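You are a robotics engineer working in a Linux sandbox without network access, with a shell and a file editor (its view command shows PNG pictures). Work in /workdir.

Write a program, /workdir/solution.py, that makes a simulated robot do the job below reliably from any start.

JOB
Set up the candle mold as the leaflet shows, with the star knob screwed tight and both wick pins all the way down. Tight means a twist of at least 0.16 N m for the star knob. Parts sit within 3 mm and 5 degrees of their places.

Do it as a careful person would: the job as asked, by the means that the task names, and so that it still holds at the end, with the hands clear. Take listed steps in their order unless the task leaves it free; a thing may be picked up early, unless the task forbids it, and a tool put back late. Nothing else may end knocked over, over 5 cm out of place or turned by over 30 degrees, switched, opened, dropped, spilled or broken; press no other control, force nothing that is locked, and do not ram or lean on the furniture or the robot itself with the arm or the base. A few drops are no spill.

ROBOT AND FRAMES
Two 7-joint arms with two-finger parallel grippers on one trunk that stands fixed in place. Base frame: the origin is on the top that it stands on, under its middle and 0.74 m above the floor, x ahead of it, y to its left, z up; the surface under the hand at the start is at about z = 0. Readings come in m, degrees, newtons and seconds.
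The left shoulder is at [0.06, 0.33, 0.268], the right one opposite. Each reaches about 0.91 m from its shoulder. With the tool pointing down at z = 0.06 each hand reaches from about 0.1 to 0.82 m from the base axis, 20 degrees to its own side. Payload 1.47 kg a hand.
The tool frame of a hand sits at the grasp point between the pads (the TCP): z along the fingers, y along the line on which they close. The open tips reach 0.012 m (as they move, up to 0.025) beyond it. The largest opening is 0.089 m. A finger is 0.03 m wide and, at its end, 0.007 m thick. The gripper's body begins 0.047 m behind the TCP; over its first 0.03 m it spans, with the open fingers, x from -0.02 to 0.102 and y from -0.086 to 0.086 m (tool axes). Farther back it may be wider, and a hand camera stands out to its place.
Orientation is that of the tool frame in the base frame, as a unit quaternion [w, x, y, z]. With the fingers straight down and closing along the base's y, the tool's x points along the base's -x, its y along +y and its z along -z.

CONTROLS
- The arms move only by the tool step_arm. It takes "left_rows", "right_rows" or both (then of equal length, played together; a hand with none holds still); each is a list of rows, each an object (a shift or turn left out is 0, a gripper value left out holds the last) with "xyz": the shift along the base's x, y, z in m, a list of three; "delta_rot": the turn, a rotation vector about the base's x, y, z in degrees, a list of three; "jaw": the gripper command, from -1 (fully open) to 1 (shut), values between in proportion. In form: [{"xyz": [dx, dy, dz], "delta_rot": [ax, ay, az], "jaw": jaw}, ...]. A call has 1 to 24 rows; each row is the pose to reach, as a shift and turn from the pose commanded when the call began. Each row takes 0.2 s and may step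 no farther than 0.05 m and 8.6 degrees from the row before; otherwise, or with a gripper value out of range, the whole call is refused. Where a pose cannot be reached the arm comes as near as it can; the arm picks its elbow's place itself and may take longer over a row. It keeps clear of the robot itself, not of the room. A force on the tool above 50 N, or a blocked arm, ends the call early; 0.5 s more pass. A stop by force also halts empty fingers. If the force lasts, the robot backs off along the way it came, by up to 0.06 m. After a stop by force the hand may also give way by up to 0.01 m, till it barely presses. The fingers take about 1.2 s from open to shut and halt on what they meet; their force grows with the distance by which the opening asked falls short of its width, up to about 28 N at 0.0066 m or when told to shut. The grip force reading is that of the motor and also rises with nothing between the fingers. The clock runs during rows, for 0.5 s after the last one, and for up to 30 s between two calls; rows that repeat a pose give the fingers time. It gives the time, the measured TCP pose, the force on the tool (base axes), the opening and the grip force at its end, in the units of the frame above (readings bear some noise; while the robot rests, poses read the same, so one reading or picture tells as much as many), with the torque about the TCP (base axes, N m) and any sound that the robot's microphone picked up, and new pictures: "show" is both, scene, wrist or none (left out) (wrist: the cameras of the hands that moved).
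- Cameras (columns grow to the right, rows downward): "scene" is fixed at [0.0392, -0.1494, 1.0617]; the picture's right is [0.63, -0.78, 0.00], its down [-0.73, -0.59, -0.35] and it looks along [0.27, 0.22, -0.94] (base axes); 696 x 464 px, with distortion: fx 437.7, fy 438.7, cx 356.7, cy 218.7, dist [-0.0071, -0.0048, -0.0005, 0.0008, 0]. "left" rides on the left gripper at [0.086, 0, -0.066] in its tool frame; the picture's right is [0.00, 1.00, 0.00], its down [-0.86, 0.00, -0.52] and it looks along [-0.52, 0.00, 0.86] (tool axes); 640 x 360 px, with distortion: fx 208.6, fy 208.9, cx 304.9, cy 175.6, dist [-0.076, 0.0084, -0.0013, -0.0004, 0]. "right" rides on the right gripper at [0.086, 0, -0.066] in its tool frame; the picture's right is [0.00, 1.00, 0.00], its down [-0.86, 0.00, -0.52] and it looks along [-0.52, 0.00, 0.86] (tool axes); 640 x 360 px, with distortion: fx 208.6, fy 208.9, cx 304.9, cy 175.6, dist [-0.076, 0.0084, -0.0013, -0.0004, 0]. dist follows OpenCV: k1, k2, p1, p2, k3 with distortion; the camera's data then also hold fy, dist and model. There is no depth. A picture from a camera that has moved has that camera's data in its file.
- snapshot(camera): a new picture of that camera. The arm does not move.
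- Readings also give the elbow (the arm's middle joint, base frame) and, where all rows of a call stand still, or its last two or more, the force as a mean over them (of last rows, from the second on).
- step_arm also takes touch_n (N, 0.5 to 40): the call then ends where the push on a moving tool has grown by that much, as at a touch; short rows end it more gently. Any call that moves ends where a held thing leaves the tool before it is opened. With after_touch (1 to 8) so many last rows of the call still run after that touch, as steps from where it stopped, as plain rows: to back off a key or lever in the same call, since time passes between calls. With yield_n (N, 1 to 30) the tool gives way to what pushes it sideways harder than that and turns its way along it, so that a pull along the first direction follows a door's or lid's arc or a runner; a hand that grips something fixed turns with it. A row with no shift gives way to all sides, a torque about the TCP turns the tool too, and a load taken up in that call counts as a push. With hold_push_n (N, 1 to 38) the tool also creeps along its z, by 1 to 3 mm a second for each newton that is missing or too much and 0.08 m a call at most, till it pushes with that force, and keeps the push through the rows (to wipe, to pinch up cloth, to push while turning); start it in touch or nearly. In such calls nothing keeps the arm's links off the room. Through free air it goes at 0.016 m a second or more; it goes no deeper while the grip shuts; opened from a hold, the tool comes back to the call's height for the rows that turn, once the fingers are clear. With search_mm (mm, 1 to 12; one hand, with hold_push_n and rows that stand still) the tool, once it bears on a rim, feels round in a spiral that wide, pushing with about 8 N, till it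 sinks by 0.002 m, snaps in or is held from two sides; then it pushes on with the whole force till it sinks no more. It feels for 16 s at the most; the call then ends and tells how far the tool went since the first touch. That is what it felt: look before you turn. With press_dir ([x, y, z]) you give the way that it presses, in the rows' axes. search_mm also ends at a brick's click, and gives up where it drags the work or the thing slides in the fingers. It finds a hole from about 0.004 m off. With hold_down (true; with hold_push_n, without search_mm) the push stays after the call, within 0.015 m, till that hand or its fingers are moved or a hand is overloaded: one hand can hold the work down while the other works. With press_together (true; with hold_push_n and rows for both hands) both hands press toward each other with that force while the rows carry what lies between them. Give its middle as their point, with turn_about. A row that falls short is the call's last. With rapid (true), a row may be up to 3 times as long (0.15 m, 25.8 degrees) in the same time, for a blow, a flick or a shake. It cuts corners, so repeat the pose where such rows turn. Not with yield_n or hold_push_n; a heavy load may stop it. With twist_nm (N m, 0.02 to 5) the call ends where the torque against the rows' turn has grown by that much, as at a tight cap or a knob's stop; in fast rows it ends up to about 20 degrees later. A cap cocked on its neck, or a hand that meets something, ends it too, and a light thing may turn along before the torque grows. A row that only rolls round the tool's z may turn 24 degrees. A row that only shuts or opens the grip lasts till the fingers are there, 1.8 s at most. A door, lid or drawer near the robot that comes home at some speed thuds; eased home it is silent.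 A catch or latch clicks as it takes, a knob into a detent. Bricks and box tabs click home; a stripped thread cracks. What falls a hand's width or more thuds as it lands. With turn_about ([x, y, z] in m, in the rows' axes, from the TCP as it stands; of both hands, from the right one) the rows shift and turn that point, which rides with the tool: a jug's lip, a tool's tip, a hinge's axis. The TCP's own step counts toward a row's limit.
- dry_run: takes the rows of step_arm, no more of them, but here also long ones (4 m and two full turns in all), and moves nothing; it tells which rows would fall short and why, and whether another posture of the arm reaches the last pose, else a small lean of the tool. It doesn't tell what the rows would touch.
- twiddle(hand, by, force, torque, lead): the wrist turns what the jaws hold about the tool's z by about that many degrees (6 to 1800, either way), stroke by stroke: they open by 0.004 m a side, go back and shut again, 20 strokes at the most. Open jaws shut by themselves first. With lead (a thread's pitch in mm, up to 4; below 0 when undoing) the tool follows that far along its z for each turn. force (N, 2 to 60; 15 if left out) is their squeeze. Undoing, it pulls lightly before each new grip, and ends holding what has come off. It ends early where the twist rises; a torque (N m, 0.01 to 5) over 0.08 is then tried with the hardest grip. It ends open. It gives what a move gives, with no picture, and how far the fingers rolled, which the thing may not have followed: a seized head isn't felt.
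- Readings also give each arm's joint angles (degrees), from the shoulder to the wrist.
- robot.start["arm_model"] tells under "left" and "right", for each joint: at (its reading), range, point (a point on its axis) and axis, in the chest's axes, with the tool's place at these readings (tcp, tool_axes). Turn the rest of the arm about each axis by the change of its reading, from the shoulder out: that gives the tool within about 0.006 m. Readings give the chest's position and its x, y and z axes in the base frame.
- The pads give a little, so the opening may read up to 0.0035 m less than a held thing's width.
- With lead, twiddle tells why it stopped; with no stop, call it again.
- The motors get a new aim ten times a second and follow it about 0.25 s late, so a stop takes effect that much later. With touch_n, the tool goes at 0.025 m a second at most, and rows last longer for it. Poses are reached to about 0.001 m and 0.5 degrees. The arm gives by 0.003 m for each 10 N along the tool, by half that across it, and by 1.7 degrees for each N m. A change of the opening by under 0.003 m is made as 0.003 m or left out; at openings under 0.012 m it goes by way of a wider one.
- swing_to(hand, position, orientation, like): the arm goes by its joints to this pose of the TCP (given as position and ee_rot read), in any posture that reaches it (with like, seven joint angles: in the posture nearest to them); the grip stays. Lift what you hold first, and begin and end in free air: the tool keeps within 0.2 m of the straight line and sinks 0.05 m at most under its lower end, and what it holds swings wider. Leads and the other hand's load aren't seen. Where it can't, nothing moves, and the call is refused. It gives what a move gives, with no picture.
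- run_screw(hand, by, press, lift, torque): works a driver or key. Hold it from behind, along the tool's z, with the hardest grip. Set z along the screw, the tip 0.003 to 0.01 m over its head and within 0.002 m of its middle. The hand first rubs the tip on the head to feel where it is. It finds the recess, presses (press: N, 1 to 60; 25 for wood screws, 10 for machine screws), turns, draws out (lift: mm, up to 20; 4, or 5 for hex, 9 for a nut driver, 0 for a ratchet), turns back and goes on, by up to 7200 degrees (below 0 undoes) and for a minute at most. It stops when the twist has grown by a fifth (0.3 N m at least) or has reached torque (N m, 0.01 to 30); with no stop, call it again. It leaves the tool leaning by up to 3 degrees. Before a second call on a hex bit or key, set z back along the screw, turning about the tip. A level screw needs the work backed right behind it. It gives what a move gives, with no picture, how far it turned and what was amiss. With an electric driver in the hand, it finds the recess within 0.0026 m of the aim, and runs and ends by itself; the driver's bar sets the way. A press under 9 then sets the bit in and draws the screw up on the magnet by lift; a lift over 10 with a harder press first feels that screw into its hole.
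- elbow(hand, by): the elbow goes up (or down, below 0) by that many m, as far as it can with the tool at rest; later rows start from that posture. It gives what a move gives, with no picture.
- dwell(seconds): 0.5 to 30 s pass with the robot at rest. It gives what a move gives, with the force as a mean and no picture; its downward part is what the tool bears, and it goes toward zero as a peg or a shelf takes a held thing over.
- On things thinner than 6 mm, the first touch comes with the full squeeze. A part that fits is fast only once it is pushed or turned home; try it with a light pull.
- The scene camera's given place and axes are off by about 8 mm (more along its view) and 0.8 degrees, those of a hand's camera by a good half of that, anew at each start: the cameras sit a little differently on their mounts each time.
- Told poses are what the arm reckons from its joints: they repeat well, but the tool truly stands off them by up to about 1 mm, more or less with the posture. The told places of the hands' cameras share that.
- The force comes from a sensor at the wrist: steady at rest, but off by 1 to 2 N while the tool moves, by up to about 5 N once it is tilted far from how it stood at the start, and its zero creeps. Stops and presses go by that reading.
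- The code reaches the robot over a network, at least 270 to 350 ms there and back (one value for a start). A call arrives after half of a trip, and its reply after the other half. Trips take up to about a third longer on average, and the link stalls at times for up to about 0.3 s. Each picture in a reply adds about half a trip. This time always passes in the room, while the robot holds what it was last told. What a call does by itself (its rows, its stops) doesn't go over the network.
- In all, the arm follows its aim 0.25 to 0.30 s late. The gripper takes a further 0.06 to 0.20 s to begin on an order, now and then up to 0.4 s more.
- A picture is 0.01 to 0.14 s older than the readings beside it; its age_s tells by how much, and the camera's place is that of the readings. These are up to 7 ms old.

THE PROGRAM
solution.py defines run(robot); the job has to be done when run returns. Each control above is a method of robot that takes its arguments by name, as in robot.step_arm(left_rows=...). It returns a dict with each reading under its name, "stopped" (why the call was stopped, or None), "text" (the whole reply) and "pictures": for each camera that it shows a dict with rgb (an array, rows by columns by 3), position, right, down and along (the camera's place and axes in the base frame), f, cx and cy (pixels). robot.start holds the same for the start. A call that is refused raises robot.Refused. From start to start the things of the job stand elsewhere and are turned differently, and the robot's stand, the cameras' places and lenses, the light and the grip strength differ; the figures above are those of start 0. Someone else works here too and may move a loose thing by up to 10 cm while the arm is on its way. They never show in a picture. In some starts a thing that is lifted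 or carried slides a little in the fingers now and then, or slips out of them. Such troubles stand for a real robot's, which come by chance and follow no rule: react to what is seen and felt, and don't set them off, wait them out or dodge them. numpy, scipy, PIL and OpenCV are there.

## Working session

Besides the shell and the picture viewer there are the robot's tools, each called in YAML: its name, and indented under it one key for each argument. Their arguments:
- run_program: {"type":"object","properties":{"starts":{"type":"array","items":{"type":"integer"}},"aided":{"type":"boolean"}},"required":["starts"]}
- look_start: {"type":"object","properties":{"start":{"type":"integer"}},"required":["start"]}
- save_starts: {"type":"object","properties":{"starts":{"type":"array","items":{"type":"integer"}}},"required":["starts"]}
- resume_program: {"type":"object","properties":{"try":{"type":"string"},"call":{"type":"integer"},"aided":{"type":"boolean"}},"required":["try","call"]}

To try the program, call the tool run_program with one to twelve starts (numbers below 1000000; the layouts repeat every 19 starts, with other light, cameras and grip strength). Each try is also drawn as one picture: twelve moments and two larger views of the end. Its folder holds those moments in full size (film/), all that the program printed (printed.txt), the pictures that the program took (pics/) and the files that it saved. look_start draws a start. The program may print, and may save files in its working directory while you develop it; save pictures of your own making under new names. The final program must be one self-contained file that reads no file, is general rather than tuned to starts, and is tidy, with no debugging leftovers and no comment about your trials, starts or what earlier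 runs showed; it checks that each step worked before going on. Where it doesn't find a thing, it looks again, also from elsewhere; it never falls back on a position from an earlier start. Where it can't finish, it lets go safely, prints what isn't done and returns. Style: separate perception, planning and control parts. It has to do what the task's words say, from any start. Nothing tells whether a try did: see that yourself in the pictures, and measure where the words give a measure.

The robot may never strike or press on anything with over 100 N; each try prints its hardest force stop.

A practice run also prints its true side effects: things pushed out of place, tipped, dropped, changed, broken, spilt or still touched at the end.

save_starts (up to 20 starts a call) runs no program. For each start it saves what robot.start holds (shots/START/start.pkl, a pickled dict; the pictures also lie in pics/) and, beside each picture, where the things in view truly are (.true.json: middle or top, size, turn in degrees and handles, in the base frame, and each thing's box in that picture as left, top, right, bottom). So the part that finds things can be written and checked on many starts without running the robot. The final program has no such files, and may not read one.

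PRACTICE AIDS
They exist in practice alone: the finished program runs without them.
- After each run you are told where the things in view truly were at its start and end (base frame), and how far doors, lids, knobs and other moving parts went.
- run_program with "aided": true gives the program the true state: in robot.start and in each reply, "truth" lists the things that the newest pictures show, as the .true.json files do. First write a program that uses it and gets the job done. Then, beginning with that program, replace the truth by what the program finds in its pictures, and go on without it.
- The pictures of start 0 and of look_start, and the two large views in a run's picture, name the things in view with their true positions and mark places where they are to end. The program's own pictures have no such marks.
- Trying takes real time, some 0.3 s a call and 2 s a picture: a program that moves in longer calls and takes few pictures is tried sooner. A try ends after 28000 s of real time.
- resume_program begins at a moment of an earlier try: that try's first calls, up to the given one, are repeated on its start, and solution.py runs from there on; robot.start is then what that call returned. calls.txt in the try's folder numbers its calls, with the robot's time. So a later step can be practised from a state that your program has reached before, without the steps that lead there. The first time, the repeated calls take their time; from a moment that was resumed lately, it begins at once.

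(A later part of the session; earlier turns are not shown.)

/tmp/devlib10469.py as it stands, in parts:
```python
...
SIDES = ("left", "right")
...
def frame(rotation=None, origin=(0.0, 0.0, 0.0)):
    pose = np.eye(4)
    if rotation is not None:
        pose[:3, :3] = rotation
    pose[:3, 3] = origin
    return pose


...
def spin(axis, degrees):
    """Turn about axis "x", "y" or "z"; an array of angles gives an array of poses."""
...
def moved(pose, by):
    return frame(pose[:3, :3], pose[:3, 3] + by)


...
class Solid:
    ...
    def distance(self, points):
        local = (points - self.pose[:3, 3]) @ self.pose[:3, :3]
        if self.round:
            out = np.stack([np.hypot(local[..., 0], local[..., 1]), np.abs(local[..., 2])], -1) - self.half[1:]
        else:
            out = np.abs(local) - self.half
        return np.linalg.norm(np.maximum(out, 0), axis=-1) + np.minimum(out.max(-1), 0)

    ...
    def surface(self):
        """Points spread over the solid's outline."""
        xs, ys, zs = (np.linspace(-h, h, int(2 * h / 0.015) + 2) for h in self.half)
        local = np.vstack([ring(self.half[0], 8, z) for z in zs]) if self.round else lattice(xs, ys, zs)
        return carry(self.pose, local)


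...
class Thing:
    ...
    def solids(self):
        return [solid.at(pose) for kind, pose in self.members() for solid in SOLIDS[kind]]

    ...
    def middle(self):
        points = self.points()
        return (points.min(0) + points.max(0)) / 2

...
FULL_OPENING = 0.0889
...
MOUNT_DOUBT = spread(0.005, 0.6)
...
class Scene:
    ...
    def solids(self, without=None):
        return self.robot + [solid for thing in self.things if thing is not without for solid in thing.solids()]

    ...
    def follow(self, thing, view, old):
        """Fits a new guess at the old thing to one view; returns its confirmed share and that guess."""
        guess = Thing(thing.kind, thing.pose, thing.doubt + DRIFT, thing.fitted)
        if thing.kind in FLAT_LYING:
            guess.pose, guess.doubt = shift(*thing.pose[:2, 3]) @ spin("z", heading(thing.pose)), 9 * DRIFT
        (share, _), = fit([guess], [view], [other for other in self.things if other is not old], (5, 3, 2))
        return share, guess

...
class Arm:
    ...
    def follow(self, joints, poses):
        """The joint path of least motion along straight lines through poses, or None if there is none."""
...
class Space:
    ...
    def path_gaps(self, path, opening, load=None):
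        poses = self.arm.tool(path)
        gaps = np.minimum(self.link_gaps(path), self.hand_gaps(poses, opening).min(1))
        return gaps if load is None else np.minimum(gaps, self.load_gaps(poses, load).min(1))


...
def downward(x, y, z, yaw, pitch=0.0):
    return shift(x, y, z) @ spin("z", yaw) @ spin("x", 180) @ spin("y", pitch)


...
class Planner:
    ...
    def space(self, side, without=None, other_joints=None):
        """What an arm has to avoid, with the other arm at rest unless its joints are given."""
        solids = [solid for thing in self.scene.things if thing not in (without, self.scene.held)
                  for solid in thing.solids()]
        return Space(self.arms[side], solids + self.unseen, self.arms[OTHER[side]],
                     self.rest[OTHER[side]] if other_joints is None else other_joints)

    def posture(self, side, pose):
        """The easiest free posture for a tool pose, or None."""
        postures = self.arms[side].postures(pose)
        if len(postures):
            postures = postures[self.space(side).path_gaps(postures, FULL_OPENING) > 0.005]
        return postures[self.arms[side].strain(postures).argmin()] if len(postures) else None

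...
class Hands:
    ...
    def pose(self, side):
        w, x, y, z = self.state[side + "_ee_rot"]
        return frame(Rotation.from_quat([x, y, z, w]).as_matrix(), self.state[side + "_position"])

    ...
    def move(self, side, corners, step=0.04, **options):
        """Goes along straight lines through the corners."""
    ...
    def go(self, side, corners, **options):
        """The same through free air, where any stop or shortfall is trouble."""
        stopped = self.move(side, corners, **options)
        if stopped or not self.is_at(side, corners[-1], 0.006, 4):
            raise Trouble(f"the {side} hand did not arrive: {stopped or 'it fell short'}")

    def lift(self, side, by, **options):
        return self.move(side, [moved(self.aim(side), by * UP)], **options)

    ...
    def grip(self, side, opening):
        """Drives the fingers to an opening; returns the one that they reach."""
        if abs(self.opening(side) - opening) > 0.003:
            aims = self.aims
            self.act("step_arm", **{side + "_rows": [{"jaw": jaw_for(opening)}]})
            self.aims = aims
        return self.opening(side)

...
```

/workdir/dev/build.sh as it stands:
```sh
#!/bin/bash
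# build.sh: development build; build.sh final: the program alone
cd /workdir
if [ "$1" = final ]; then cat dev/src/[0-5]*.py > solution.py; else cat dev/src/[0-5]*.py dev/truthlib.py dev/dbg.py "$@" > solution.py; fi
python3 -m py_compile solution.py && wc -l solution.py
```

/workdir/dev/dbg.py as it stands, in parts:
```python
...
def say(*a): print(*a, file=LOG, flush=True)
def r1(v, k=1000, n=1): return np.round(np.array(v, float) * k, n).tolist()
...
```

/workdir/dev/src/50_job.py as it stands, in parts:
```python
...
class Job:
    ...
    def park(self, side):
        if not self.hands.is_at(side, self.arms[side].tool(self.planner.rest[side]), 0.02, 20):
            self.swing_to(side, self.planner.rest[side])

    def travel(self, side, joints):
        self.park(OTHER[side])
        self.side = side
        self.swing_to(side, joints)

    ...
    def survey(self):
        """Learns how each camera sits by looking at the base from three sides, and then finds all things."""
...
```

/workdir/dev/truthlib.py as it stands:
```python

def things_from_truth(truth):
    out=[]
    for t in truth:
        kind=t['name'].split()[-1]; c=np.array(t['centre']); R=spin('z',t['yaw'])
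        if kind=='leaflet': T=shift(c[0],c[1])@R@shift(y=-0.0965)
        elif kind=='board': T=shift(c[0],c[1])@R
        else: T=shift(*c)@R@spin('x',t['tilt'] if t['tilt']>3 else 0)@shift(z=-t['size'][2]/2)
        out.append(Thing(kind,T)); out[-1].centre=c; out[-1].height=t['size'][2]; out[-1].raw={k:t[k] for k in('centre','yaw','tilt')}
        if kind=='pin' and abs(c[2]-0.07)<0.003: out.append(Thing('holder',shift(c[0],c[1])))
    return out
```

run_program:
  starts: [238,133,209,100]
  aided: false

```text
start 238: the program ran to its end; ended at 578 s after 226 calls; force stops 0; side effects: none; picture: runs/048_start238/film.png
truly, at the start (base frame, m): mold base middle [0.26, 0.125, 0.062], turned -113.0 degrees; mold seal middle [0.205, 0.283, 0.018], turned -90.0 degrees; mold tube middle [0.265, 0.37, 0.052], turned -90.0 degrees; wick pin middle [0.273, 0.281, 0.07], turned -90.0 degrees; mold seal middle [0.363, -0.201, 0.016], turned 103.0 degrees; mold tube middle [0.246, -0.267, 0.024], turned -179.0 degrees; wick pin middle [0.271, -0.081, 0.07], turned -90.0 degrees; mold yoke middle [0.332, 0.325, 0.018], turned -90.0 degrees; star knob middle [0.169, -0.191, 0.021], turned 149.0 degrees; candle mold leaflet middle [0.518, 0.163, 0.133], turned -89.0 degrees; yoke board middle [0.26, 0.325, 0.025], turned -90.0 degrees; star knob board middle [0.26, -0.125, 0.025], turned -90.0 degrees
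truly, at the end (base frame, m): mold base middle [0.26, 0.125, 0.062], turned -113.0 degrees; mold seal middle [0.278, 0.166, 0.019], turned 37.0 degrees; mold tube middle [0.242, 0.084, 0.062], turned -141.0 degrees; wick pin middle [0.241, 0.084, 0.08], turned -84.0 degrees; mold seal middle [0.242, 0.084, 0.019], turned 139.0 degrees; mold tube middle [0.277, 0.166, 0.062], turned 76.0 degrees; wick pin middle [0.278, 0.166, 0.08], turned -35.0 degrees; mold yoke middle [0.259, 0.125, 0.108], turned -114.0 degrees; star knob middle [0.26, 0.125, 0.128], turned 55.0 degrees
The mold is set up.
se:r10 se:r-30 tu:r10 tu:r-30 yo:r0 kn:r0 pi:r0 pi:l0 cpu 78

start 133: the program ran to its end; ended at 716 s after 321 calls; force stops 0; side effects: none; picture: runs/048_start133/film.png
truly, at the start (base frame, m): mold base middle [0.261, 0.128, 0.062], turned -85.0 degrees; mold seal middle [0.205, 0.283, 0.018], turned -90.0 degrees; mold tube middle [0.265, 0.37, 0.052], turned -90.0 degrees; wick pin middle [0.273, 0.281, 0.07], turned -90.0 degrees; mold seal middle [0.201, -0.083, 0.018], turned -90.0 degrees; mold tube middle [0.382, -0.258, 0.025], turned 7.0 degrees; wick pin middle [0.269, -0.081, 0.07], turned -90.0 degrees; mold yoke middle [0.332, 0.325, 0.018], turned -90.0 degrees; star knob middle [0.19, -0.202, 0.021], turned 169.0 degrees; candle mold leaflet middle [0.532, 0.119, 0.133], turned -82.0 degrees; star knob board middle [0.257, -0.125, 0.025], turned -90.0 degrees; yoke board middle [0.26, 0.325, 0.025], turned -90.0 degrees
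truly, at the end (base frame, m): mold base middle [0.261, 0.129, 0.062], turned -85.0 degrees; mold seal middle [0.257, 0.173, 0.019], turned -117.0 degrees; mold tube middle [0.265, 0.084, 0.062], turned -115.0 degrees; wick pin middle [0.265, 0.084, 0.08], turned -31.0 degrees; mold seal middle [0.265, 0.084, 0.019], turned -31.0 degrees; mold tube middle [0.257, 0.173, 0.062], turned 124.0 degrees; wick pin middle [0.257, 0.174, 0.08], turned -6.0 degrees; mold yoke middle [0.26, 0.128, 0.108], turned -85.0 degrees; star knob middle [0.261, 0.129, 0.128], turned 68.0 degrees
At the seal: the seal does not go in.
At the seal: the right arm was stopped on its way: stopped (right hand): the held thing left the tool; the commanded pose is now the measured one.
At the seal: things at the seal are not as they were.
At the seal: things at the seal are not as they were.
The mold is set up.
se:l0 se:r-30 se:r0 se:r-165* se:r135* se:r0 tu:r10 tu:r-30 yo:r0 kn:r0 pi:r0 pi:r0 cpu 93

start 209: the program ran to its end; ended at 566 s after 223 calls; force stops 0; side effects: none; picture: runs/048_start209/film.png
truly, at the start (base frame, m): mold base middle [0.261, 0.128, 0.062], turned -85.0 degrees; mold seal middle [0.205, 0.283, 0.018], turned -90.0 degrees; mold tube middle [0.265, 0.37, 0.052], turned -90.0 degrees; wick pin middle [0.273, 0.281, 0.07], turned -90.0 degrees; mold seal middle [0.201, -0.083, 0.018], turned -90.0 degrees; mold tube middle [0.382, -0.258, 0.025], turned 7.0 degrees; wick pin middle [0.269, -0.081, 0.07], turned -90.0 degrees; mold yoke middle [0.332, 0.325, 0.018], turned -90.0 degrees; star knob middle [0.19, -0.202, 0.021], turned 169.0 degrees; candle mold leaflet middle [0.532, 0.119, 0.133], turned -82.0 degrees; yoke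 board middle [0.26, 0.325, 0.025], turned -90.0 degrees; star knob board middle [0.257, -0.125, 0.025], turned -90.0 degrees
truly, at the end (base frame, m): mold base middle [0.261, 0.129, 0.062], turned -85.0 degrees; mold tube middle [0.257, 0.173, 0.062], turned -65.0 degrees; wick pin middle [0.257, 0.173, 0.08], turned -44.0 degrees; mold seal middle [0.257, 0.173, 0.019], turned 60.0 degrees; mold tube middle [0.265, 0.084, 0.062], turned 160.0 degrees; wick pin middle [0.265, 0.083, 0.08], turned 11.0 degrees; mold yoke middle [0.261, 0.128, 0.108], turned -85.0 degrees; star knob middle [0.261, 0.129, 0.128], turned 144.0 degrees
The mold is set up.
se:r0 se:r-30 tu:r10 tu:r-30 yo:r0 kn:r0 pi:r0 pi:l0 cpu 59

start 100: the program ran to its end; ended at 636 s after 261 calls; force stops 0; side effects: none; picture: runs/048_start100/film.png
truly, at the start (base frame, m): mold base middle [0.52, 0.053, 0.062], turned -177.0 degrees; mold seal middle [0.683, 0.095, 0.018], turned 180.0 degrees; mold tube middle [0.77, 0.035, 0.052], turned 180.0 degrees; wick pin middle [0.681, 0.027, 0.07], turned 180.0 degrees; mold seal middle [0.317, 0.095, 0.018], turned 180.0 degrees; mold tube middle [0.224, 0.114, 0.052], turned 38.0 degrees; wick pin middle [0.319, 0.027, 0.07], turned 180.0 degrees; mold yoke middle [0.725, -0.032, 0.018], turned 180.0 degrees; star knob middle [0.243, -0.039, 0.021], turned -128.0 degrees; candle mold leaflet middle [0.581, -0.221, 0.133], turned 169.0 degrees; star knob board middle [0.275, 0.04, 0.025], turned 180.0 degrees
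truly, at the end (base frame, m): mold base middle [0.52, 0.053, 0.062], turned -177.0 degrees; mold seal middle [0.564, 0.056, 0.019], turned 86.0 degrees; mold tube middle [0.474, 0.051, 0.062], turned 170.0 degrees; wick pin middle [0.565, 0.056, 0.08], turned -98.0 degrees; mold seal middle [0.474, 0.051, 0.019], turned 126.0 degrees; mold tube middle [0.564, 0.055, 0.062], turned -20.0 degrees; wick pin middle [0.475, 0.051, 0.08], turned 134.0 degrees; mold yoke middle [0.52, 0.053, 0.108], turned -177.0 degrees; star knob middle [0.52, 0.053, 0.128], turned 112.0 degrees
At the seal: things at the seal are not as they were.
At the seal: the right arm was stopped on its way: stopped (right hand): the held thing left the tool; the commanded pose is now the measured one.
The mold is set up.
se:r0 se:l10 se:r0 se:l120* se:r0 tu:l0 tu:l20 yo:r15 kn:l0 pi:l0 pi:l0 cpu 68
```

```bash
cd /workdir/dev; cat x_prepare.py; echo ------; cat x_drop4.py; echo -----; sed -n '/take (.se:r-30/,/take (.se:r0/p' ../runs/048_start133/log.txt | cut -c1-230 | head -120
```

```text
# ---- practice only: lays a part down awkwardly before the job begins
TASKS = [([0.3986, 0.2339, 0.3171, 0.3612, -0.1514, 0.3573], 'yoke90'), ([0.4091, 0.2171, 0.2929, 0.3759, -0.1095, 0.369], 'yoke90'), ([0.3572, 0.1601, 0.3274, 0.6653, -0.3306, 0.2164], 'yoke90'), ([0.4328, 0.164, 0.272, 0.3527, -0.1709, 0.3342], 'yoke180'), ([0.4744, 0.3816, 0.2805, 0.4969, -0.112, 0.2761], 'yoke180'), ([0.3975, 0.2374, 0.3312, 0.3817, -0.088, 0.3261], 'yoke180'), ([0.3854, 0.2555, 0.3538, 0.382, -0.0882, 0.295], 'seal180'), ([0.3711, 0.1243, 0.3019, 0.4233, -0.2598, 0.2789], 'seal180'), ([0.4689, 0.2259, 0.2899, 0.4401, -0.1427, 0.282], 'seal180'), ([0.4359, 0.1544, 0.287, 0.4038, -0.2261, 0.2792], 'knob180'), ([0.4122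, 0.2104, 0.3154, 0.3717, -0.1228, 0.3615], 'knob180'), ([0.3803, 0.0927, 0.3284, 0.4076, -0.2747, 0.2865], 'pin')]
def lay(job, kind, attitude):
    P = job.planner
    for _ in range(4):
        try:
            if not job.scene.of_kind(kind) and not job.hold: job.search((kind,))
            if not job.hold:
                t = None
                for fine in (1, 3):
                    for part in job.scene.of_kind(kind):
                        takes = P.takes(part, fineness=fine)
                        for stop in itertools.islice(P.stopovers(part, OPEN_PLACE + (0, 0.15, 0), attitude), 5):
                            t = t or P.transfer(takes, replace(stop, free_turn=180), HIGHEST_COST)
                if not t: print('prepare: no plan'); return False
                job.trying = (kind, t.take.side, t.grasp.pitch); job.take(t)
            job.set_down(); return True
        except Trouble as e:
            print('prepare:', e); job.recover(e, kind)
def prepare(job, spy, task=None):
    here = np.r_[job.hands.state['left_position'], job.hands.state['right_position']]
    task = task or min(TASKS, key=lambda t: np.linalg.norm(here - t[0]))[1]
    for _ in range(3):
        try: job.survey(); break
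        except Trouble as e: print('prepare:', e)
    kind = task.rstrip('0123456789')
    for att in dict(yoke90=[spin('y', 90), spin('x', 90)], yoke180=[spin('y', 90), spin('x', 180)], seal180=[spin('y', 122)],
                    knob180=[spin('y', 88) @ spin('z', 30), spin('y', 180)], pin=[spin('y', 87)])[task]:
        if not lay(job, kind, att): break
    if kind == 'yoke':
        for t in job.scene.of_kind('yoke'): job.scene.lose(t)
    job.planner.setbacks.clear()
    print('prepared', task)
------


# ---- practice only: lets parts fall, to try the recovery
def prepare(job, spy):
    rng = np.random.default_rng(int(abs(job.hands.state['left_position'][0] * 1e4 + job.hands.state['right_position'][1] * 1e7)) + int(spy.start['pictures']['left']['rgb'].sum()))
    steps = [STEPS[i] for i in rng.choice(8, 2, replace=False)]
    todo = {step: rng.choice(['lift', 'lift', 'mid', 'mold', 'hover']) for step in steps}
    print('drops', {f'{k}{e}': str(v) for (k, e), v in todo.items()})
    seen = Counter(); view, swing = job.view, job.hands.swing
    def due(when):
        step = job.steps_left()[0] if job.steps_left() else None
        if job.hold and todo.get(step) == when and not job.slipped():
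            del todo[step]; return True
    def drop():
        side = job.hold.side; say('## DROP', job.scene.held.kind, r1(job.hands.pose(side)[:3, 3]))
        job.hands.grip(side, job.hold.transfer.grasp.wide); job.hands.grip(side, 0)
    def new_view(side):
        if job.hold:
            seen[id(job.hold)] += 1; keep.append(job.hold)
            if due({1: 'lift', 2: 'mold', 3: 'hover'}.get(seen[id(job.hold)], '')): drop()
        return view(side)
    def new_swing(arm, joints):
        if job.hold and job.hold.side == arm.side and due('mid'):
            swing(arm, (job.hands.joints(arm.side) + joints) / 2); drop(); raise Trouble('it was dropped')
        return swing(arm, joints)
    keep = []; job.view, job.hands.swing = new_view, new_swing
    scene = job.scene; look, best = scene.look_on_mold, scene.best_guess
    def new_look(kind, end, views):
        def new_best(*a):
            merit, guess = best(*a); T = invert(job.mold.pose @ seat_of(kind, end)) @ guess.pose
            say('## ONMOLD', kind, end, len(views), round(float(merit), 2), r1(T[:3, 3]), round(guess.tilt, 1), r1(guess.gap_to(job.mold.pose @ seat_of(kind, end)))); return merit, guess
        scene.best_guess = new_best
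        try: return look(kind, end, views)
        finally: scene.best_guess = best
    scene.look_on_mold = new_look
-----
>> take ('se:r-30', 7.0)
   c51 t119 step_ r 1x jaw=-0.53  -> [201.1, -600.2, 399.6] F[-0.8, -0.2, -0.5] Tz-0.02 op68.1/0 
   c52 t123 swing l   -> [199.4, 600.4, 400.5] F[0.0, 0.2, 0.0] Tz0.0 op68.1/0 
   c53 t126 swing r   -> [465.9, -263.4, 425.8] F[-0.4, 0.0, -0.5] Tz-0.01 op68.1/0 
   c54 t129 swing r   -> [196.0, 218.9, 175.0] F[0.4, 0.0, -1.2] Tz0.03 op68.1/0 
>> look_at 
   c55 view17
<< look_at ('seal', None, 0.98)
   c56 t132 step_ r 3x xyz=[9.3, 38.9, -100.8]  -> [206.0, 257.8, 74.4] F[0.2, -0.4, -1.3] Tz0.01 op68.1/0 
>> look_at 
   c57 view18
<< look_at ('seal', None, 0.97)
   c58 t135 step_ r 6x xyz=[-0.8, 21.0, -33.4] delta_rot=[-0.43, -0.68, -0.2] {'touch_n': 5} -> [205.1, 278.8, 40.4] F[0.7, -0.4, -1.4] Tz0.05 op68.1/0 
   c59 t137 step_ r 1x jaw=1.0  -> [205.3, 278.8, 40.7] F[0.4, 0.0, -0.9] Tz0.03 op46.5/20 
   c60 t139 step_ r 5x xyz=[-20.9, -87.5, 137.2] delta_rot=[0.43, 0.68, 0.2]  -> [183.6, 190.9, 178.0] F[0.1, 0.1, -1.4] Tz0.01 op46.5/19 
   c61 view19
>> check_hold 
<< check_hold (None, [0.72, 0.82, 0.82, 0.83])
>> deliver 
   c62 t142 swing r   -> [138.0, -3.7, 318.2] F[0.8, 0.3, -1.6] Tz0.06 op46.5/20 
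   c63 t146 swing r   -> [260.8, 175.3, 177.4] F[-1.4, 0.2, 0.8] Tz0.08 op46.0/18 
>> insert 
>> sight 
>> look_at 
   c64 view20
>> check_hold 
<< check_hold (None, [0.27, 0.55, 0.55, 0.55])
<< look_at ('base', None, 0.74)
<< sight ([260.0, 175.4, 43.9], [13.0, -0.8, 31.3])
   c65 t149 step_ r 9x xyz=[-0.3, 0.5, -121.1] delta_rot=[0.06, 0.11, 0.22]  -> [260.5, 175.7, 56.3] F[-1.6, -0.2, 0.7] Tz0.07 op41.2/19 
>> sight 
>> look_at 
   c66 view21
>> check_hold 
<< check_hold (None, [0.13, 0.2, 0.23, 0.34])
<< look_at ('base', None, 0.66)
<< sight ([261.8, 174.3, 47.4], [16.4, -2.7, 34.0])
   c67 t150 step_ r 1x xyz=[1.8, -1.2, -3.5] delta_rot=[-3.22, 2.93, -0.39]  -> [262.7, 174.0, 53.3] F[-0.7, -1.0, 2.3] Tz0.06 op41.2/19 
>> lower 
   c68 t152 step_ r 8x xyz=[0.0, 0.0, -7.9] {'touch_n': 3} -> [262.7, 174.0, 53.3] F[-1.2, -0.3, 1.5] Tz0.05 op41.2/19 stopped in row 3 (right hand): the force on the tool changed by as much as was asked; the commanded pose now l
   c69 t153 step_ r 3x xyz=[0.0, 0.0, 0.0] {'hold_push_n': 5} -> [262.8, 174.1, 53.3] F[-1.7, -2.1, 5.3] Tz0.11 op41.2/19 
<< lower 5.9
   c70 t154 step_ r 1x xyz=[-1.0, 0.2, 6.1] delta_rot=[-0.18, -0.15, -0.12]  -> [260.6, 174.0, 56.8] F[-1.7, 0.2, 0.2] Tz0.11 op41.2/19 
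>> sight 
>> look_at 
   c71 view22
>> check_hold 
<< check_hold (None, [0.29, 0.33, 0.33, 0.33])
<< look_at ('base', None, 0.77)
<< sight ([262.7, 174.1, 48.1], [16.7, -3.5, 34.3])
   c72 t156 step_ r 1x xyz=[2.9, 1.0, -3.7] delta_rot=[0.38, -0.01, -0.05]  -> [264.5, 174.9, 53.3] F[-1.6, 0.0, 1.4] Tz0.12 op41.2/19 
>> lower 
   c73 t158 step_ r 8x xyz=[0.0, 0.0, -7.2] {'touch_n': 3} -> [264.3, 175.0, 53.3] F[-1.7, 0.3, 1.5] Tz0.12 op41.2/19 stopped in row 4 (right hand): the force on the tool changed by as much as was asked; the commanded pose now l
   c74 t159 step_ r 3x xyz=[0.0, 0.0, 0.0] {'hold_push_n': 5} -> [264.4, 175.0, 53.2] F[-2.2, -1.4, 5.5] Tz0.15 op41.2/19 
<< lower 5.1
   c75 t160 step_ r 1x xyz=[-0.9, -0.0, 6.9] delta_rot=[-0.17, -0.01, -0.15]  -> [262.8, 175.3, 57.8] F[-1.9, -0.6, 0.2] Tz0.07 op41.2/19 
>> sight 
>> look_at 
   c76 view23
>> check_hold 
<< check_hold (None, [0.33, 0.34, 0.35, 0.37])
<< look_at ('base', None, 0.73)
<< sight ([262.7, 173.7, 48.1], [16.7, -3.8, 34.3])
   c77 t162 step_ r 1x xyz=[-0.9, -2.5, -4.7] delta_rot=[0.01, 0.02, 0.46]  -> [262.1, 173.0, 54.1] F[-1.9, -0.5, 0.4] Tz0.07 op41.2/19 
>> lower 
   c78 t163 step_ r 9x xyz=[0.0, 0.0, -8.0] {'touch_n': 3} -> [262.2, 172.7, 53.4] F[-1.9, -0.6, 1.4] Tz0.07 op41.2/20 stopped in row 3 (right hand): the force on the tool changed by as much as was asked; the commanded pose now l
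   c79 t164 step_ r 3x xyz=[0.0, 0.0, 0.0] {'hold_push_n': 5} -> [262.4, 172.8, 53.4] F[-2.4, -2.3, 4.8] Tz0.11 op41.2/20 
<< lower 5.3
   c80 t166 step_ r 1x xyz=[-0.5, -0.0, 6.7] delta_rot=[-0.08, -0.09, -0.02]  -> [261.7, 172.6, 57.6] F[-1.4, -0.5, 0.2] Tz0.05 op41.2/20 
>> sight 
>> look_at 
   c81 view24
>> check_hold 
<< check_hold (None, [0.34, 0.33, 0.33, 0.34])
<< look_at ('base', None, 0.73)
<< sight ([262.7, 173.8, 48.1], [16.7, -3.8, 34.4])
   c82 t167 step_ r 1x xyz=[0.1, 2.0, -4.5] delta_rot=[-0.03, 0.1, -0.04]  -> [262.1, 175.0, 53.7] F[-2.0, -0.3, 1.0] Tz0.09 op41.2/19 
>> lower 
   c83 t169 step_ r 8x xyz=[0.0, 0.0, -7.6] {'touch_n': 3} -> [262.3, 175.0, 53.3] F[-2.3, -0.9, 1.3] Tz0.08 op41.2/19 stopped in row 4 (right hand): the force on the tool changed by as much as was asked; the commanded pose now l
   c84 t170 step_ r 3x xyz=[0.0, 0.0, 0.0] {'hold_push_n': 5} -> [262.5, 175.1, 53.3] F[-2.6, -2.7, 5.8] Tz0.1 op41.2/19 
<< lower 5.2
   c85 t171 step_ r 1x xyz=[-0.7, -0.5, 6.8] delta_rot=[-0.07, -0.08, -0.04]  -> [260.9, 173.7, 58.2] F[-1.3, -0.3, 0.5] Tz0.05 op41.2/19 
>> sight 
>> look_at 
   c86 view25
>> check_hold 
<< check_hold (None, [0.33, 0.33, 0.32, 0.31])
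<< look_at ('base', None, 0.71)
<< sight ([263.0, 173.3, 48.1], [16.7, -3.9, 34.3])
   c87 t173 step_ r 1x xyz=[3.0, -1.2, -5.1] delta_rot=[-0.03, 0.1, -0.06]  -> [264.8, 173.2, 53.4] F[-1.3, -0.6, 2.2] Tz0.07 op41.2/19 
>> lower 
   c88 t174 step_ r 8x xyz=[0.0, 0.0, -7.3] {'touch_n': 3} -> [264.5, 173.2, 53.5] F[-1.4, -0.3, 1.6] Tz0.09 op41.2/19 stopped in row 3 (right hand): the force on the tool changed by as much as was asked; the commanded pose now l
   c89 t176 step_ r 3x xyz=[0.0, 0.0, 0.0] {'hold_push_n': 5} -> [264.6, 173.3, 53.4] F[-2.2, -2.0, 5.8] Tz0.14 op41.2/20 
<< lower 5.3
   c90 t177 step_ r 1x xyz=[-0.7, -0.8, 6.7] delta_rot=[-0.07, -0.08, -0.06]  -> [263.5, 172.5, 58.3] F[-1.3, 0.0, 0.5] Tz0.07 op41.2/20 
>> sight 
>> look_at 
   c91 view26
>> check_hold 
<< check_hold (None, [0.33, 0.33, 0.33, 0.32])
<< look_at ('base', None, 0.7)
<< sight ([263.2, 173.6, 48.1], [16.7, -4.0, 34.4])
   c92 t178 step_ r 1x xyz=[1.0, 2.8, -7.0] delta_rot=[0.02, 0.02, 0.1]  -> [264.5, 174.9, 53.5] F[-2.3, -2.6, 5.7] Tz0.14 op41.2/20 
>> lower 
   c93 t180 step_ r 8x xyz=[0.0, 0.0, -7.4] {'touch_n': 3} -> [264.5, 175.0, 53.5] F[-2.2, -0.9, 1.3] Tz0.08 op41.2/19 stopped in row 2 (right hand): the force on the tool changed by as much as was asked; the commanded pose now l
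   c94 t181 step_ r 3x xyz=[0.0, 0.0, 0.0] {'hold_push_n': 5} -> [264.7, 175.0, 53.4] F[-2.6, -2.3, 6.3] Tz0.14 op41.2/20 
<< lower 5.3
   c95 t182 step_ r 1x xyz=[0.2, 0.4, 6.7] delta_rot=[0.22, -0.06, 0.09]  -> [264.5, 175.7, 57.6] F[-1.7, -0.1, 0.5] Tz0.08 op41.2/19 
>> sight 
>> look_at 
   c96 view27
>> check_hold 
<< check_hold (None, [0.33, 0.34, 0.32, 0.32])
<< look_at ('base', None, 0.76)
<< sight ([264.1, 174.1, 48.0], [16.7, -4.4, 34.4])
   c97 t184 step_ r 1x xyz=[-2.1, -3.3, -4.6] delta_rot=[-0.02, 0.13, -0.04]  -> [262.8, 172.1, 53.8] F[-1.8, -0.3, 0.4] Tz0.08 op41.2/20 
>> lower 
   c98 t185 step_ r 8x xyz=[0.0, 0.0, -7.8] {'touch_n': 3} -> [262.9, 172.3, 53.3] F[-1.8, -0.4, 1.4] Tz0.07 op41.2/19 stopped in row 4 (right hand): the force on the tool changed by as much as was asked; the commanded pose now l
   c99 t187 step_ r 3x xyz=[0.0, 0.0, 0.0] {'hold_push_n': 5} -> [262.9, 172.1, 53.2] F[-2.2, -2.1, 5.5] Tz0.11 op41.2/19 
<< lower 5.2
```

```bash
cd /workdir/dev; cat > x_base.py <<'E'


# ---- practice only: carries the base to an awkward spot before the job begins
def prepare(job, spy):
    rng = np.random.default_rng(int(spy.start['pictures']['left']['rgb'].sum()))
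    for _ in range(3):
        try: job.survey(); break
        except Trouble as e: print('prepare:', e)
    base, H, P = job.mold, job.hands, job.planner
    near = base.middle[0] < 0.35
    order = list(rng.permutation([180, 160, 150, 200, 130])) if near and rng.random() < 0.8 else list(rng.permutation([60, 90, 120, 270, 300, 0]))
    others = job.scene.solids(base)
    pts = np.vstack([s.surface() for s in base.solids()])
    def free(d): return all(min(s.distance(pts + t * d).min() for s in others) > 0.004 for t in (0.3, 0.6, 1))
    d = next(d for r in (0.1, 0.08, 0.06, 0.04) for a in order for d in [r * spin('z', a)[:3, 0]] if free(d))
    for side, yaw in itertools.product(SIDES if base.middle[1] + d[1] > 0 else SIDES[::-1], (0, 30, -30, 60, -60, 90, -90)):
        top = downward(*base.pose[:2, 3], 0.19, yaw); q = P.posture(side, top)
        way = [moved(top, (0, 0, -0.07)), moved(top, d + (0, 0, -0.067)), moved(top, d)]
        path = q is not None and job.arms[side].follow(q, way)
        if path is not None and path is not False and P.space(side, base).path_gaps(path, 0.04).min() > 0: break
    else: print('prepare: no plan'); return
    H.grip(side, 0.04); job.travel(side, q); H.go(side, way[:1], step=0.02); H.grip(side, 0); H.lift(side, 0.003)
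    H.move(side, [way[1]], step=0.01); H.lift(side, -0.003); H.grip(side, 0.04); H.move(side, [way[2]], step=0.02); H.grip(side, FULL_OPENING)
    print('base carried by', r1(d, n=0)); say('## CARRIED', r1(d, n=0))
    base.pose = moved(base.pose, d); job.park(side)
    job.scene.things, job.scene.calibrated = [], False
    for m in job.mounts.values(): m.pose, m.doubt = frame(), MOUNT_DOUBT
E
./build.sh dev/x_base.py
```

```text
2418 solution.py
```

run_program:
  starts: [238,235,236,242,243,228,227,233,232]
  aided: false

```text
start 238: the program ran to its end; ended at 854 s after 299 calls; force stops 0; side effects: none; picture: runs/049_start238/film.png
truly, at the start (base frame, m): mold base middle [0.26, 0.125, 0.062], turned -113.0 degrees; mold seal middle [0.205, 0.283, 0.018], turned -90.0 degrees; mold tube middle [0.265, 0.37, 0.052], turned -90.0 degrees; wick pin middle [0.273, 0.281, 0.07], turned -90.0 degrees; mold seal middle [0.363, -0.201, 0.016], turned 103.0 degrees; mold tube middle [0.246, -0.267, 0.024], turned -179.0 degrees; wick pin middle [0.271, -0.081, 0.07], turned -90.0 degrees; mold yoke middle [0.332, 0.325, 0.018], turned -90.0 degrees; star knob middle [0.169, -0.191, 0.021], turned 149.0 degrees; candle mold leaflet middle [0.518, 0.163, 0.133], turned -89.0 degrees; yoke board middle [0.26, 0.325, 0.025], turned -90.0 degrees; star knob board middle [0.26, -0.125, 0.025], turned -90.0 degrees
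truly, at the end (base frame, m): mold base middle [0.168, 0.126, 0.062], turned -96.0 degrees; mold seal middle [0.164, 0.082, 0.019], turned -65.0 degrees; mold tube middle [0.174, 0.171, 0.062], turned -50.0 degrees; wick pin middle [0.164, 0.082, 0.08], turned -52.0 degrees; mold seal middle [0.174, 0.171, 0.019], turned -15.0 degrees; mold tube middle [0.163, 0.082, 0.062], turned -106.0 degrees; wick pin middle [0.174, 0.171, 0.08], turned -31.0 degrees; mold yoke middle [0.169, 0.126, 0.108], turned -96.0 degrees; star knob middle [0.168, 0.126, 0.128], turned 169.0 degrees
base carried by [-100.0, 0.0, 0.0]
At the tube: the right hand did not arrive: it fell short.
The tube does not show well in the hand.
The mold is set up.
se:l30 se:r-30 tu:r-10 tu:l-10 tu:l-60 yo:l0 kn:r0 pi:l0 pi:r0 cpu 131

start 235: the program ran to its end; ended at 561 s after 224 calls; force stops 0; side effects: none; picture: runs/049_start235/film.png
truly, at the start (base frame, m): mold base middle [0.25, 0.12, 0.062], turned -63.0 degrees; mold seal middle [0.205, 0.283, 0.018], turned -90.0 degrees; mold tube middle [0.265, 0.37, 0.052], turned -90.0 degrees; wick pin middle [0.273, 0.281, 0.07], turned -90.0 degrees; mold seal middle [0.177, -0.169, 0.018], turned -154.0 degrees; mold tube middle [0.252, -0.175, 0.052], turned 81.0 degrees; wick pin middle [0.271, -0.081, 0.07], turned -90.0 degrees; mold yoke middle [0.332, 0.325, 0.018], turned -90.0 degrees; star knob middle [0.224, -0.094, 0.021], turned -164.0 degrees; candle mold leaflet middle [0.505, 0.151, 0.133], turned -83.0 degrees; yoke board middle [0.26, 0.325, 0.025], turned -90.0 degrees; star knob board middle [0.26, -0.125, 0.025], turned -90.0 degrees
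truly, at the end (base frame, m): mold base middle [0.25, 0.12, 0.062], turned -64.0 degrees; mold seal middle [0.27, 0.079, 0.019], turned -97.0 degrees; mold tube middle [0.27, 0.079, 0.062], turned -116.0 degrees; wick pin middle [0.27, 0.079, 0.08], turned -23.0 degrees; mold seal middle [0.23, 0.16, 0.019], turned -97.0 degrees; mold tube middle [0.231, 0.16, 0.062], turned -163.0 degrees; wick pin middle [0.231, 0.16, 0.08], turned -23.0 degrees; mold yoke middle [0.25, 0.12, 0.108], turned -64.0 degrees; star knob middle [0.25, 0.12, 0.128], turned 73.0 degrees
prepare: no plan
The mold is set up.
se:l10 se:l40 tu:l0 tu:l10 yo:r0 kn:l0 pi:l0 pi:r0 cpu 63

start 236: the program ran to its end; ended at 697 s after 267 calls; force stops 0; side effects: none; picture: runs/049_start236/film.png
truly, at the start (base frame, m): mold base middle [0.25, 0.118, 0.062], turned -73.0 degrees; mold seal middle [0.205, 0.283, 0.018], turned -90.0 degrees; mold tube middle [0.265, 0.37, 0.052], turned -90.0 degrees; wick pin middle [0.273, 0.281, 0.07], turned -90.0 degrees; mold seal middle [0.163, -0.13, 0.018], turned 144.0 degrees; mold tube middle [0.377, -0.259, 0.024], turned -147.0 degrees; wick pin middle [0.271, -0.081, 0.07], turned -90.0 degrees; mold yoke middle [0.332, 0.325, 0.018], turned -90.0 degrees; star knob middle [0.34, -0.111, 0.021], turned -33.0 degrees; candle mold leaflet middle [0.505, -0.004, 0.133], turned -91.0 degrees; star knob board middle [0.26, -0.125, 0.025], turned -90.0 degrees; yoke board middle [0.26, 0.325, 0.025], turned -90.0 degrees
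truly, at the end (base frame, m): mold base middle [0.309, 0.065, 0.062], turned -71.0 degrees; mold tube middle [0.323, 0.022, 0.062], turned -103.0 degrees; wick pin middle [0.294, 0.108, 0.08], turned -161.0 degrees; mold seal middle [0.323, 0.022, 0.019], turned -115.0 degrees; mold tube middle [0.294, 0.107, 0.062], turned 141.0 degrees; wick pin middle [0.323, 0.022, 0.08], turned -5.0 degrees; mold yoke middle [0.308, 0.065, 0.108], turned -71.0 degrees; star knob middle [0.309, 0.065, 0.128], turned -86.0 degrees
base carried by [80.0, 0.0, 0.0]
The mold is set up.
se:l0 se:l-40 tu:r10 tu:r-30 yo:r0 kn:l0 pi:l0 pi:r0 cpu 99

start 242: the program ran to its end; ended at 821 s after 326 calls; force stops 0; side effects: none; picture: runs/049_start242/film.png
truly, at the start (base frame, m): mold base middle [0.251, 0.115, 0.062], turned -73.0 degrees; mold seal middle [0.205, 0.283, 0.018], turned -90.0 degrees; mold tube middle [0.265, 0.37, 0.052], turned -90.0 degrees; wick pin middle [0.273, 0.281, 0.07], turned -90.0 degrees; mold seal middle [0.158, -0.104, 0.016], turned -31.0 degrees; mold tube middle [0.418, -0.203, 0.024], turned -100.0 degrees; wick pin middle [0.271, -0.081, 0.07], turned -90.0 degrees; mold yoke middle [0.332, 0.325, 0.018], turned -90.0 degrees; star knob middle [0.265, -0.193, 0.021], turned -7.0 degrees; candle mold leaflet middle [0.492, 0.151, 0.133], turned -85.0 degrees; yoke board middle [0.26, 0.325, 0.025], turned -90.0 degrees; star knob board middle [0.26, -0.125, 0.025], turned -90.0 degrees
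truly, at the end (base frame, m): mold base middle [0.164, 0.143, 0.062], turned -98.0 degrees; mold seal middle [0.17, 0.187, 0.019], turned 40.0 degrees; mold tube middle [0.158, 0.099, 0.062], turned -114.0 degrees; wick pin middle [0.17, 0.187, 0.08], turned 148.0 degrees; mold seal middle [0.158, 0.099, 0.019], turned 43.0 degrees; mold tube middle [0.171, 0.188, 0.062], turned 176.0 degrees; wick pin middle [0.157, 0.098, 0.08], turned -44.0 degrees; mold yoke middle [0.164, 0.143, 0.108], turned -98.0 degrees; star knob middle [0.164, 0.143, 0.128], turned 161.0 degrees
base carried by [-100.0, 0.0, 0.0]
At the tube: things at the base are not as they were.
At the tube: the right hand did not arrive: it fell short.
The tube does not show well in the hand.
At the tube: things near the bare mat are not as they were.
The tube does not show well in the hand.
The mold is set up.
se:l0 se:l40 tu:r10 tu:r60 tu:r-20 tu:l-10 yo:l0 kn:l0 pi:r0 pi:l-10 cpu 219

start 243: the program ran to its end; ended at 725 s after 268 calls; force stops 0; side effects: none; picture: runs/049_start243/film.png
truly, at the start (base frame, m): mold base middle [0.25, 0.124, 0.062], turned -84.0 degrees; mold seal middle [0.205, 0.283, 0.018], turned -90.0 degrees; mold tube middle [0.265, 0.37, 0.052], turned -90.0 degrees; wick pin middle [0.273, 0.281, 0.07], turned -90.0 degrees; mold seal middle [0.156, -0.143, 0.016], turned -137.0 degrees; mold tube middle [0.338, -0.263, 0.024], turned 3.0 degrees; wick pin middle [0.271, -0.081, 0.07], turned -90.0 degrees; mold yoke middle [0.332, 0.325, 0.018], turned -90.0 degrees; star knob middle [0.261, -0.199, 0.021], turned -120.0 degrees; candle mold leaflet middle [0.497, 0.131, 0.133], turned -89.0 degrees; yoke board middle [0.26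, 0.325, 0.025], turned -90.0 degrees; star knob board middle [0.26, -0.125, 0.025], turned -90.0 degrees
truly, at the end (base frame, m): mold base middle [0.198, 0.128, 0.062], turned -87.0 degrees; mold seal middle [0.195, 0.172, 0.019], turned 48.0 degrees; mold tube middle [0.2, 0.083, 0.062], turned -130.0 degrees; wick pin middle [0.195, 0.173, 0.08], turned 171.0 degrees; mold seal middle [0.2, 0.083, 0.019], turned 164.0 degrees; mold tube middle [0.195, 0.172, 0.062], turned -159.0 degrees; wick pin middle [0.201, 0.083, 0.08], turned -34.0 degrees; mold yoke middle [0.198, 0.128, 0.108], turned -86.0 degrees; star knob middle [0.198, 0.128, 0.128], turned -163.0 degrees
base carried by [-100.0, 0.0, 0.0]
The mold is set up.
se:l-20 se:l30 tu:r10 tu:r-45 yo:l0 kn:l0 pi:l0 pi:r-10 cpu 190

start 228: the program ran to its end; ended at 722 s after 284 calls; force stops 0; side effects: none; picture: runs/049_start228/film.png
truly, at the start (base frame, m): mold base middle [0.261, 0.128, 0.062], turned -85.0 degrees; mold seal middle [0.205, 0.283, 0.018], turned -90.0 degrees; mold tube middle [0.265, 0.37, 0.052], turned -90.0 degrees; wick pin middle [0.273, 0.281, 0.07], turned -90.0 degrees; mold seal middle [0.201, -0.083, 0.018], turned -90.0 degrees; mold tube middle [0.382, -0.258, 0.025], turned 7.0 degrees; wick pin middle [0.269, -0.081, 0.07], turned -90.0 degrees; mold yoke middle [0.332, 0.325, 0.018], turned -90.0 degrees; star knob middle [0.19, -0.202, 0.021], turned 169.0 degrees; candle mold leaflet middle [0.532, 0.119, 0.133], turned -82.0 degrees; yoke board middle [0.26, 0.325, 0.025], turned -90.0 degrees; star knob board middle [0.257, -0.125, 0.025], turned -90.0 degrees
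truly, at the end (base frame, m): mold base middle [0.207, 0.095, 0.062], turned -89.0 degrees; mold seal middle [0.208, 0.051, 0.019], turned -130.0 degrees; mold tube middle [0.206, 0.141, 0.062], turned -119.0 degrees; wick pin middle [0.206, 0.141, 0.08], turned -59.0 degrees; mold seal middle [0.206, 0.14, 0.019], turned -35.0 degrees; mold tube middle [0.207, 0.051, 0.062], turned 51.0 degrees; wick pin middle [0.208, 0.05, 0.08], turned -166.0 degrees; mold yoke middle [0.207, 0.096, 0.108], turned -89.0 degrees; star knob middle [0.207, 0.095, 0.128], turned 135.0 degrees
base carried by [-94.0, -34.0, 0.0]
At the seal: things at the seal are not as they were.
At the seal: things at the seal are not as they were.
The mold is set up.
se:r0 se:r0 se:l0 se:l40 tu:r10 tu:r60 yo:r0 kn:r0 pi:r0 pi:l0 cpu 116

start 227: the program ran to its end; ended at 963 s after 385 calls; force stops 0; side effects: none; picture: runs/049_start227/film.png
truly, at the start (base frame, m): mold base middle [0.256, 0.129, 0.062], turned -80.0 degrees; mold seal middle [0.205, 0.283, 0.018], turned -90.0 degrees; mold tube middle [0.265, 0.37, 0.052], turned -90.0 degrees; wick pin middle [0.273, 0.281, 0.07], turned -90.0 degrees; mold seal middle [0.161, -0.202, 0.018], turned -91.0 degrees; mold tube middle [0.285, -0.209, 0.052], turned 106.0 degrees; wick pin middle [0.267, -0.098, 0.07], turned -92.0 degrees; mold yoke middle [0.332, 0.325, 0.018], turned -90.0 degrees; star knob middle [0.377, -0.106, 0.016], turned 104.0 degrees; candle mold leaflet middle [0.532, 0.073, 0.133], turned -85.0 degrees; star knob board middle [0.255, -0.142, 0.025], turned -92.0 degrees; yoke board middle [0.26, 0.325, 0.025], turned -90.0 degrees
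truly, at the end (base frame, m): mold base middle [0.161, 0.1, 0.062], turned -104.0 degrees; mold seal middle [0.15, 0.056, 0.019], turned -84.0 degrees; mold tube middle [0.173, 0.144, 0.062], turned 172.0 degrees; mold tube middle [0.151, 0.056, 0.062], turned -100.0 degrees; wick pin middle [0.173, 0.144, 0.08], turned -70.0 degrees; mold yoke middle [0.161, 0.1, 0.108], turned -104.0 degrees; star knob middle [0.161, 0.1, 0.128], turned -163.0 degrees
base carried by [-94.0, -34.0, 0.0]
At the tube: the right hand did not arrive: it fell short.
The tube does not show well in the hand.
At the tube: the left arm was stopped on its way: stopped (left hand): the held thing left the tool; the commanded pose is now the measured one.
The mold is set up.
se:l-20 se:l40 tu:r10 tu:l0 tu:l0 tu:l-60 yo:r0 kn:l0* kn:r60* kn:l0 pi:l0 pi:r0 cpu 193

start 233: the program ran to its end; ended at 658 s after 282 calls; force stops 0; side effects: none; picture: runs/049_start233/film.png
truly, at the start (base frame, m): mold base middle [0.52, 0.053, 0.062], turned -177.0 degrees; mold seal middle [0.683, 0.095, 0.018], turned 180.0 degrees; mold tube middle [0.77, 0.035, 0.052], turned 180.0 degrees; wick pin middle [0.681, 0.027, 0.07], turned 180.0 degrees; mold seal middle [0.317, 0.095, 0.018], turned 180.0 degrees; mold tube middle [0.224, 0.114, 0.052], turned 38.0 degrees; wick pin middle [0.319, 0.027, 0.07], turned 180.0 degrees; mold yoke middle [0.725, -0.032, 0.018], turned 180.0 degrees; star knob middle [0.243, -0.039, 0.021], turned -128.0 degrees; candle mold leaflet middle [0.581, -0.221, 0.133], turned 169.0 degrees; star knob board middle [0.275, 0.04, 0.025], turned 180.0 degrees; yoke board middle [0.725, 0.04, 0.025], turned 180.0 degrees
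truly, at the end (base frame, m): mold base middle [0.519, 0.152, 0.062], turned -177.0 degrees; mold seal middle [0.474, 0.149, 0.019], turned -163.0 degrees; mold tube middle [0.474, 0.149, 0.062], turned -160.0 degrees; wick pin middle [0.564, 0.154, 0.08], turned -117.0 degrees; mold seal middle [0.564, 0.154, 0.019], turned -129.0 degrees; mold tube middle [0.563, 0.154, 0.062], turned 141.0 degrees; wick pin middle [0.474, 0.15, 0.08], turned -79.0 degrees; mold yoke middle [0.519, 0.152, 0.108], turned -177.0 degrees; star knob middle [0.519, 0.152, 0.128], turned 172.0 degrees
base carried by [0.0, 100.0, 0.0]
The tube does not show well in the hand.
At the tube: the left arm was stopped on its way: stopped (left hand): the held thing left the tool; the commanded pose is now the measured one.
The mold is set up.
se:r0 se:l10 tu:l0 tu:l0 tu:l20 yo:r15 kn:l0 pi:l0 pi:l0 cpu 66

start 232: the program ran to its end; ended at 630 s after 262 calls; force stops 0; side effects: none; picture: runs/049_start232/film.png
truly, at the start (base frame, m): mold base middle [0.48, -0.054, 0.062], turned -18.0 degrees; mold seal middle [0.317, -0.095, 0.018], turned 0.0 degrees; mold tube middle [0.23, -0.035, 0.052], turned 0.0 degrees; wick pin middle [0.319, -0.027, 0.07], turned 0.0 degrees; mold seal middle [0.712, -0.091, 0.018], turned 142.0 degrees; mold tube middle [0.846, 0.093, 0.025], turned -48.0 degrees; wick pin middle [0.681, -0.029, 0.07], turned 0.0 degrees; mold yoke middle [0.275, 0.032, 0.018], turned 0.0 degrees; star knob middle [0.691, 0.026, 0.021], turned -131.0 degrees; candle mold leaflet middle [0.562, 0.195, 0.133], turned -5.0 degrees; yoke board middle [0.275, -0.04, 0.025], turned 0.0 degrees; star knob board middle [0.725, -0.04, 0.025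], turned 0.0 degrees
truly, at the end (base frame, m): mold base middle [0.531, -0.141, 0.062], turned -19.0 degrees; mold seal middle [0.488, -0.126, 0.019], turned 30.0 degrees; mold tube middle [0.574, -0.155, 0.062], turned 44.0 degrees; wick pin middle [0.574, -0.155, 0.08], turned -7.0 degrees; mold seal middle [0.574, -0.155, 0.019], turned 149.0 degrees; mold tube middle [0.489, -0.126, 0.062], turned -4.0 degrees; wick pin middle [0.488, -0.126, 0.08], turned 17.0 degrees; mold yoke middle [0.531, -0.141, 0.108], turned -19.0 degrees; star knob middle [0.531, -0.141, 0.128], turned 149.0 degrees
base carried by [50.0, -87.0, 0.0]
The mold is set up.
se:r0 se:l0 tu:r0 tu:r-45 yo:r0 kn:l0 pi:r0 pi:r0 cpu 70
```

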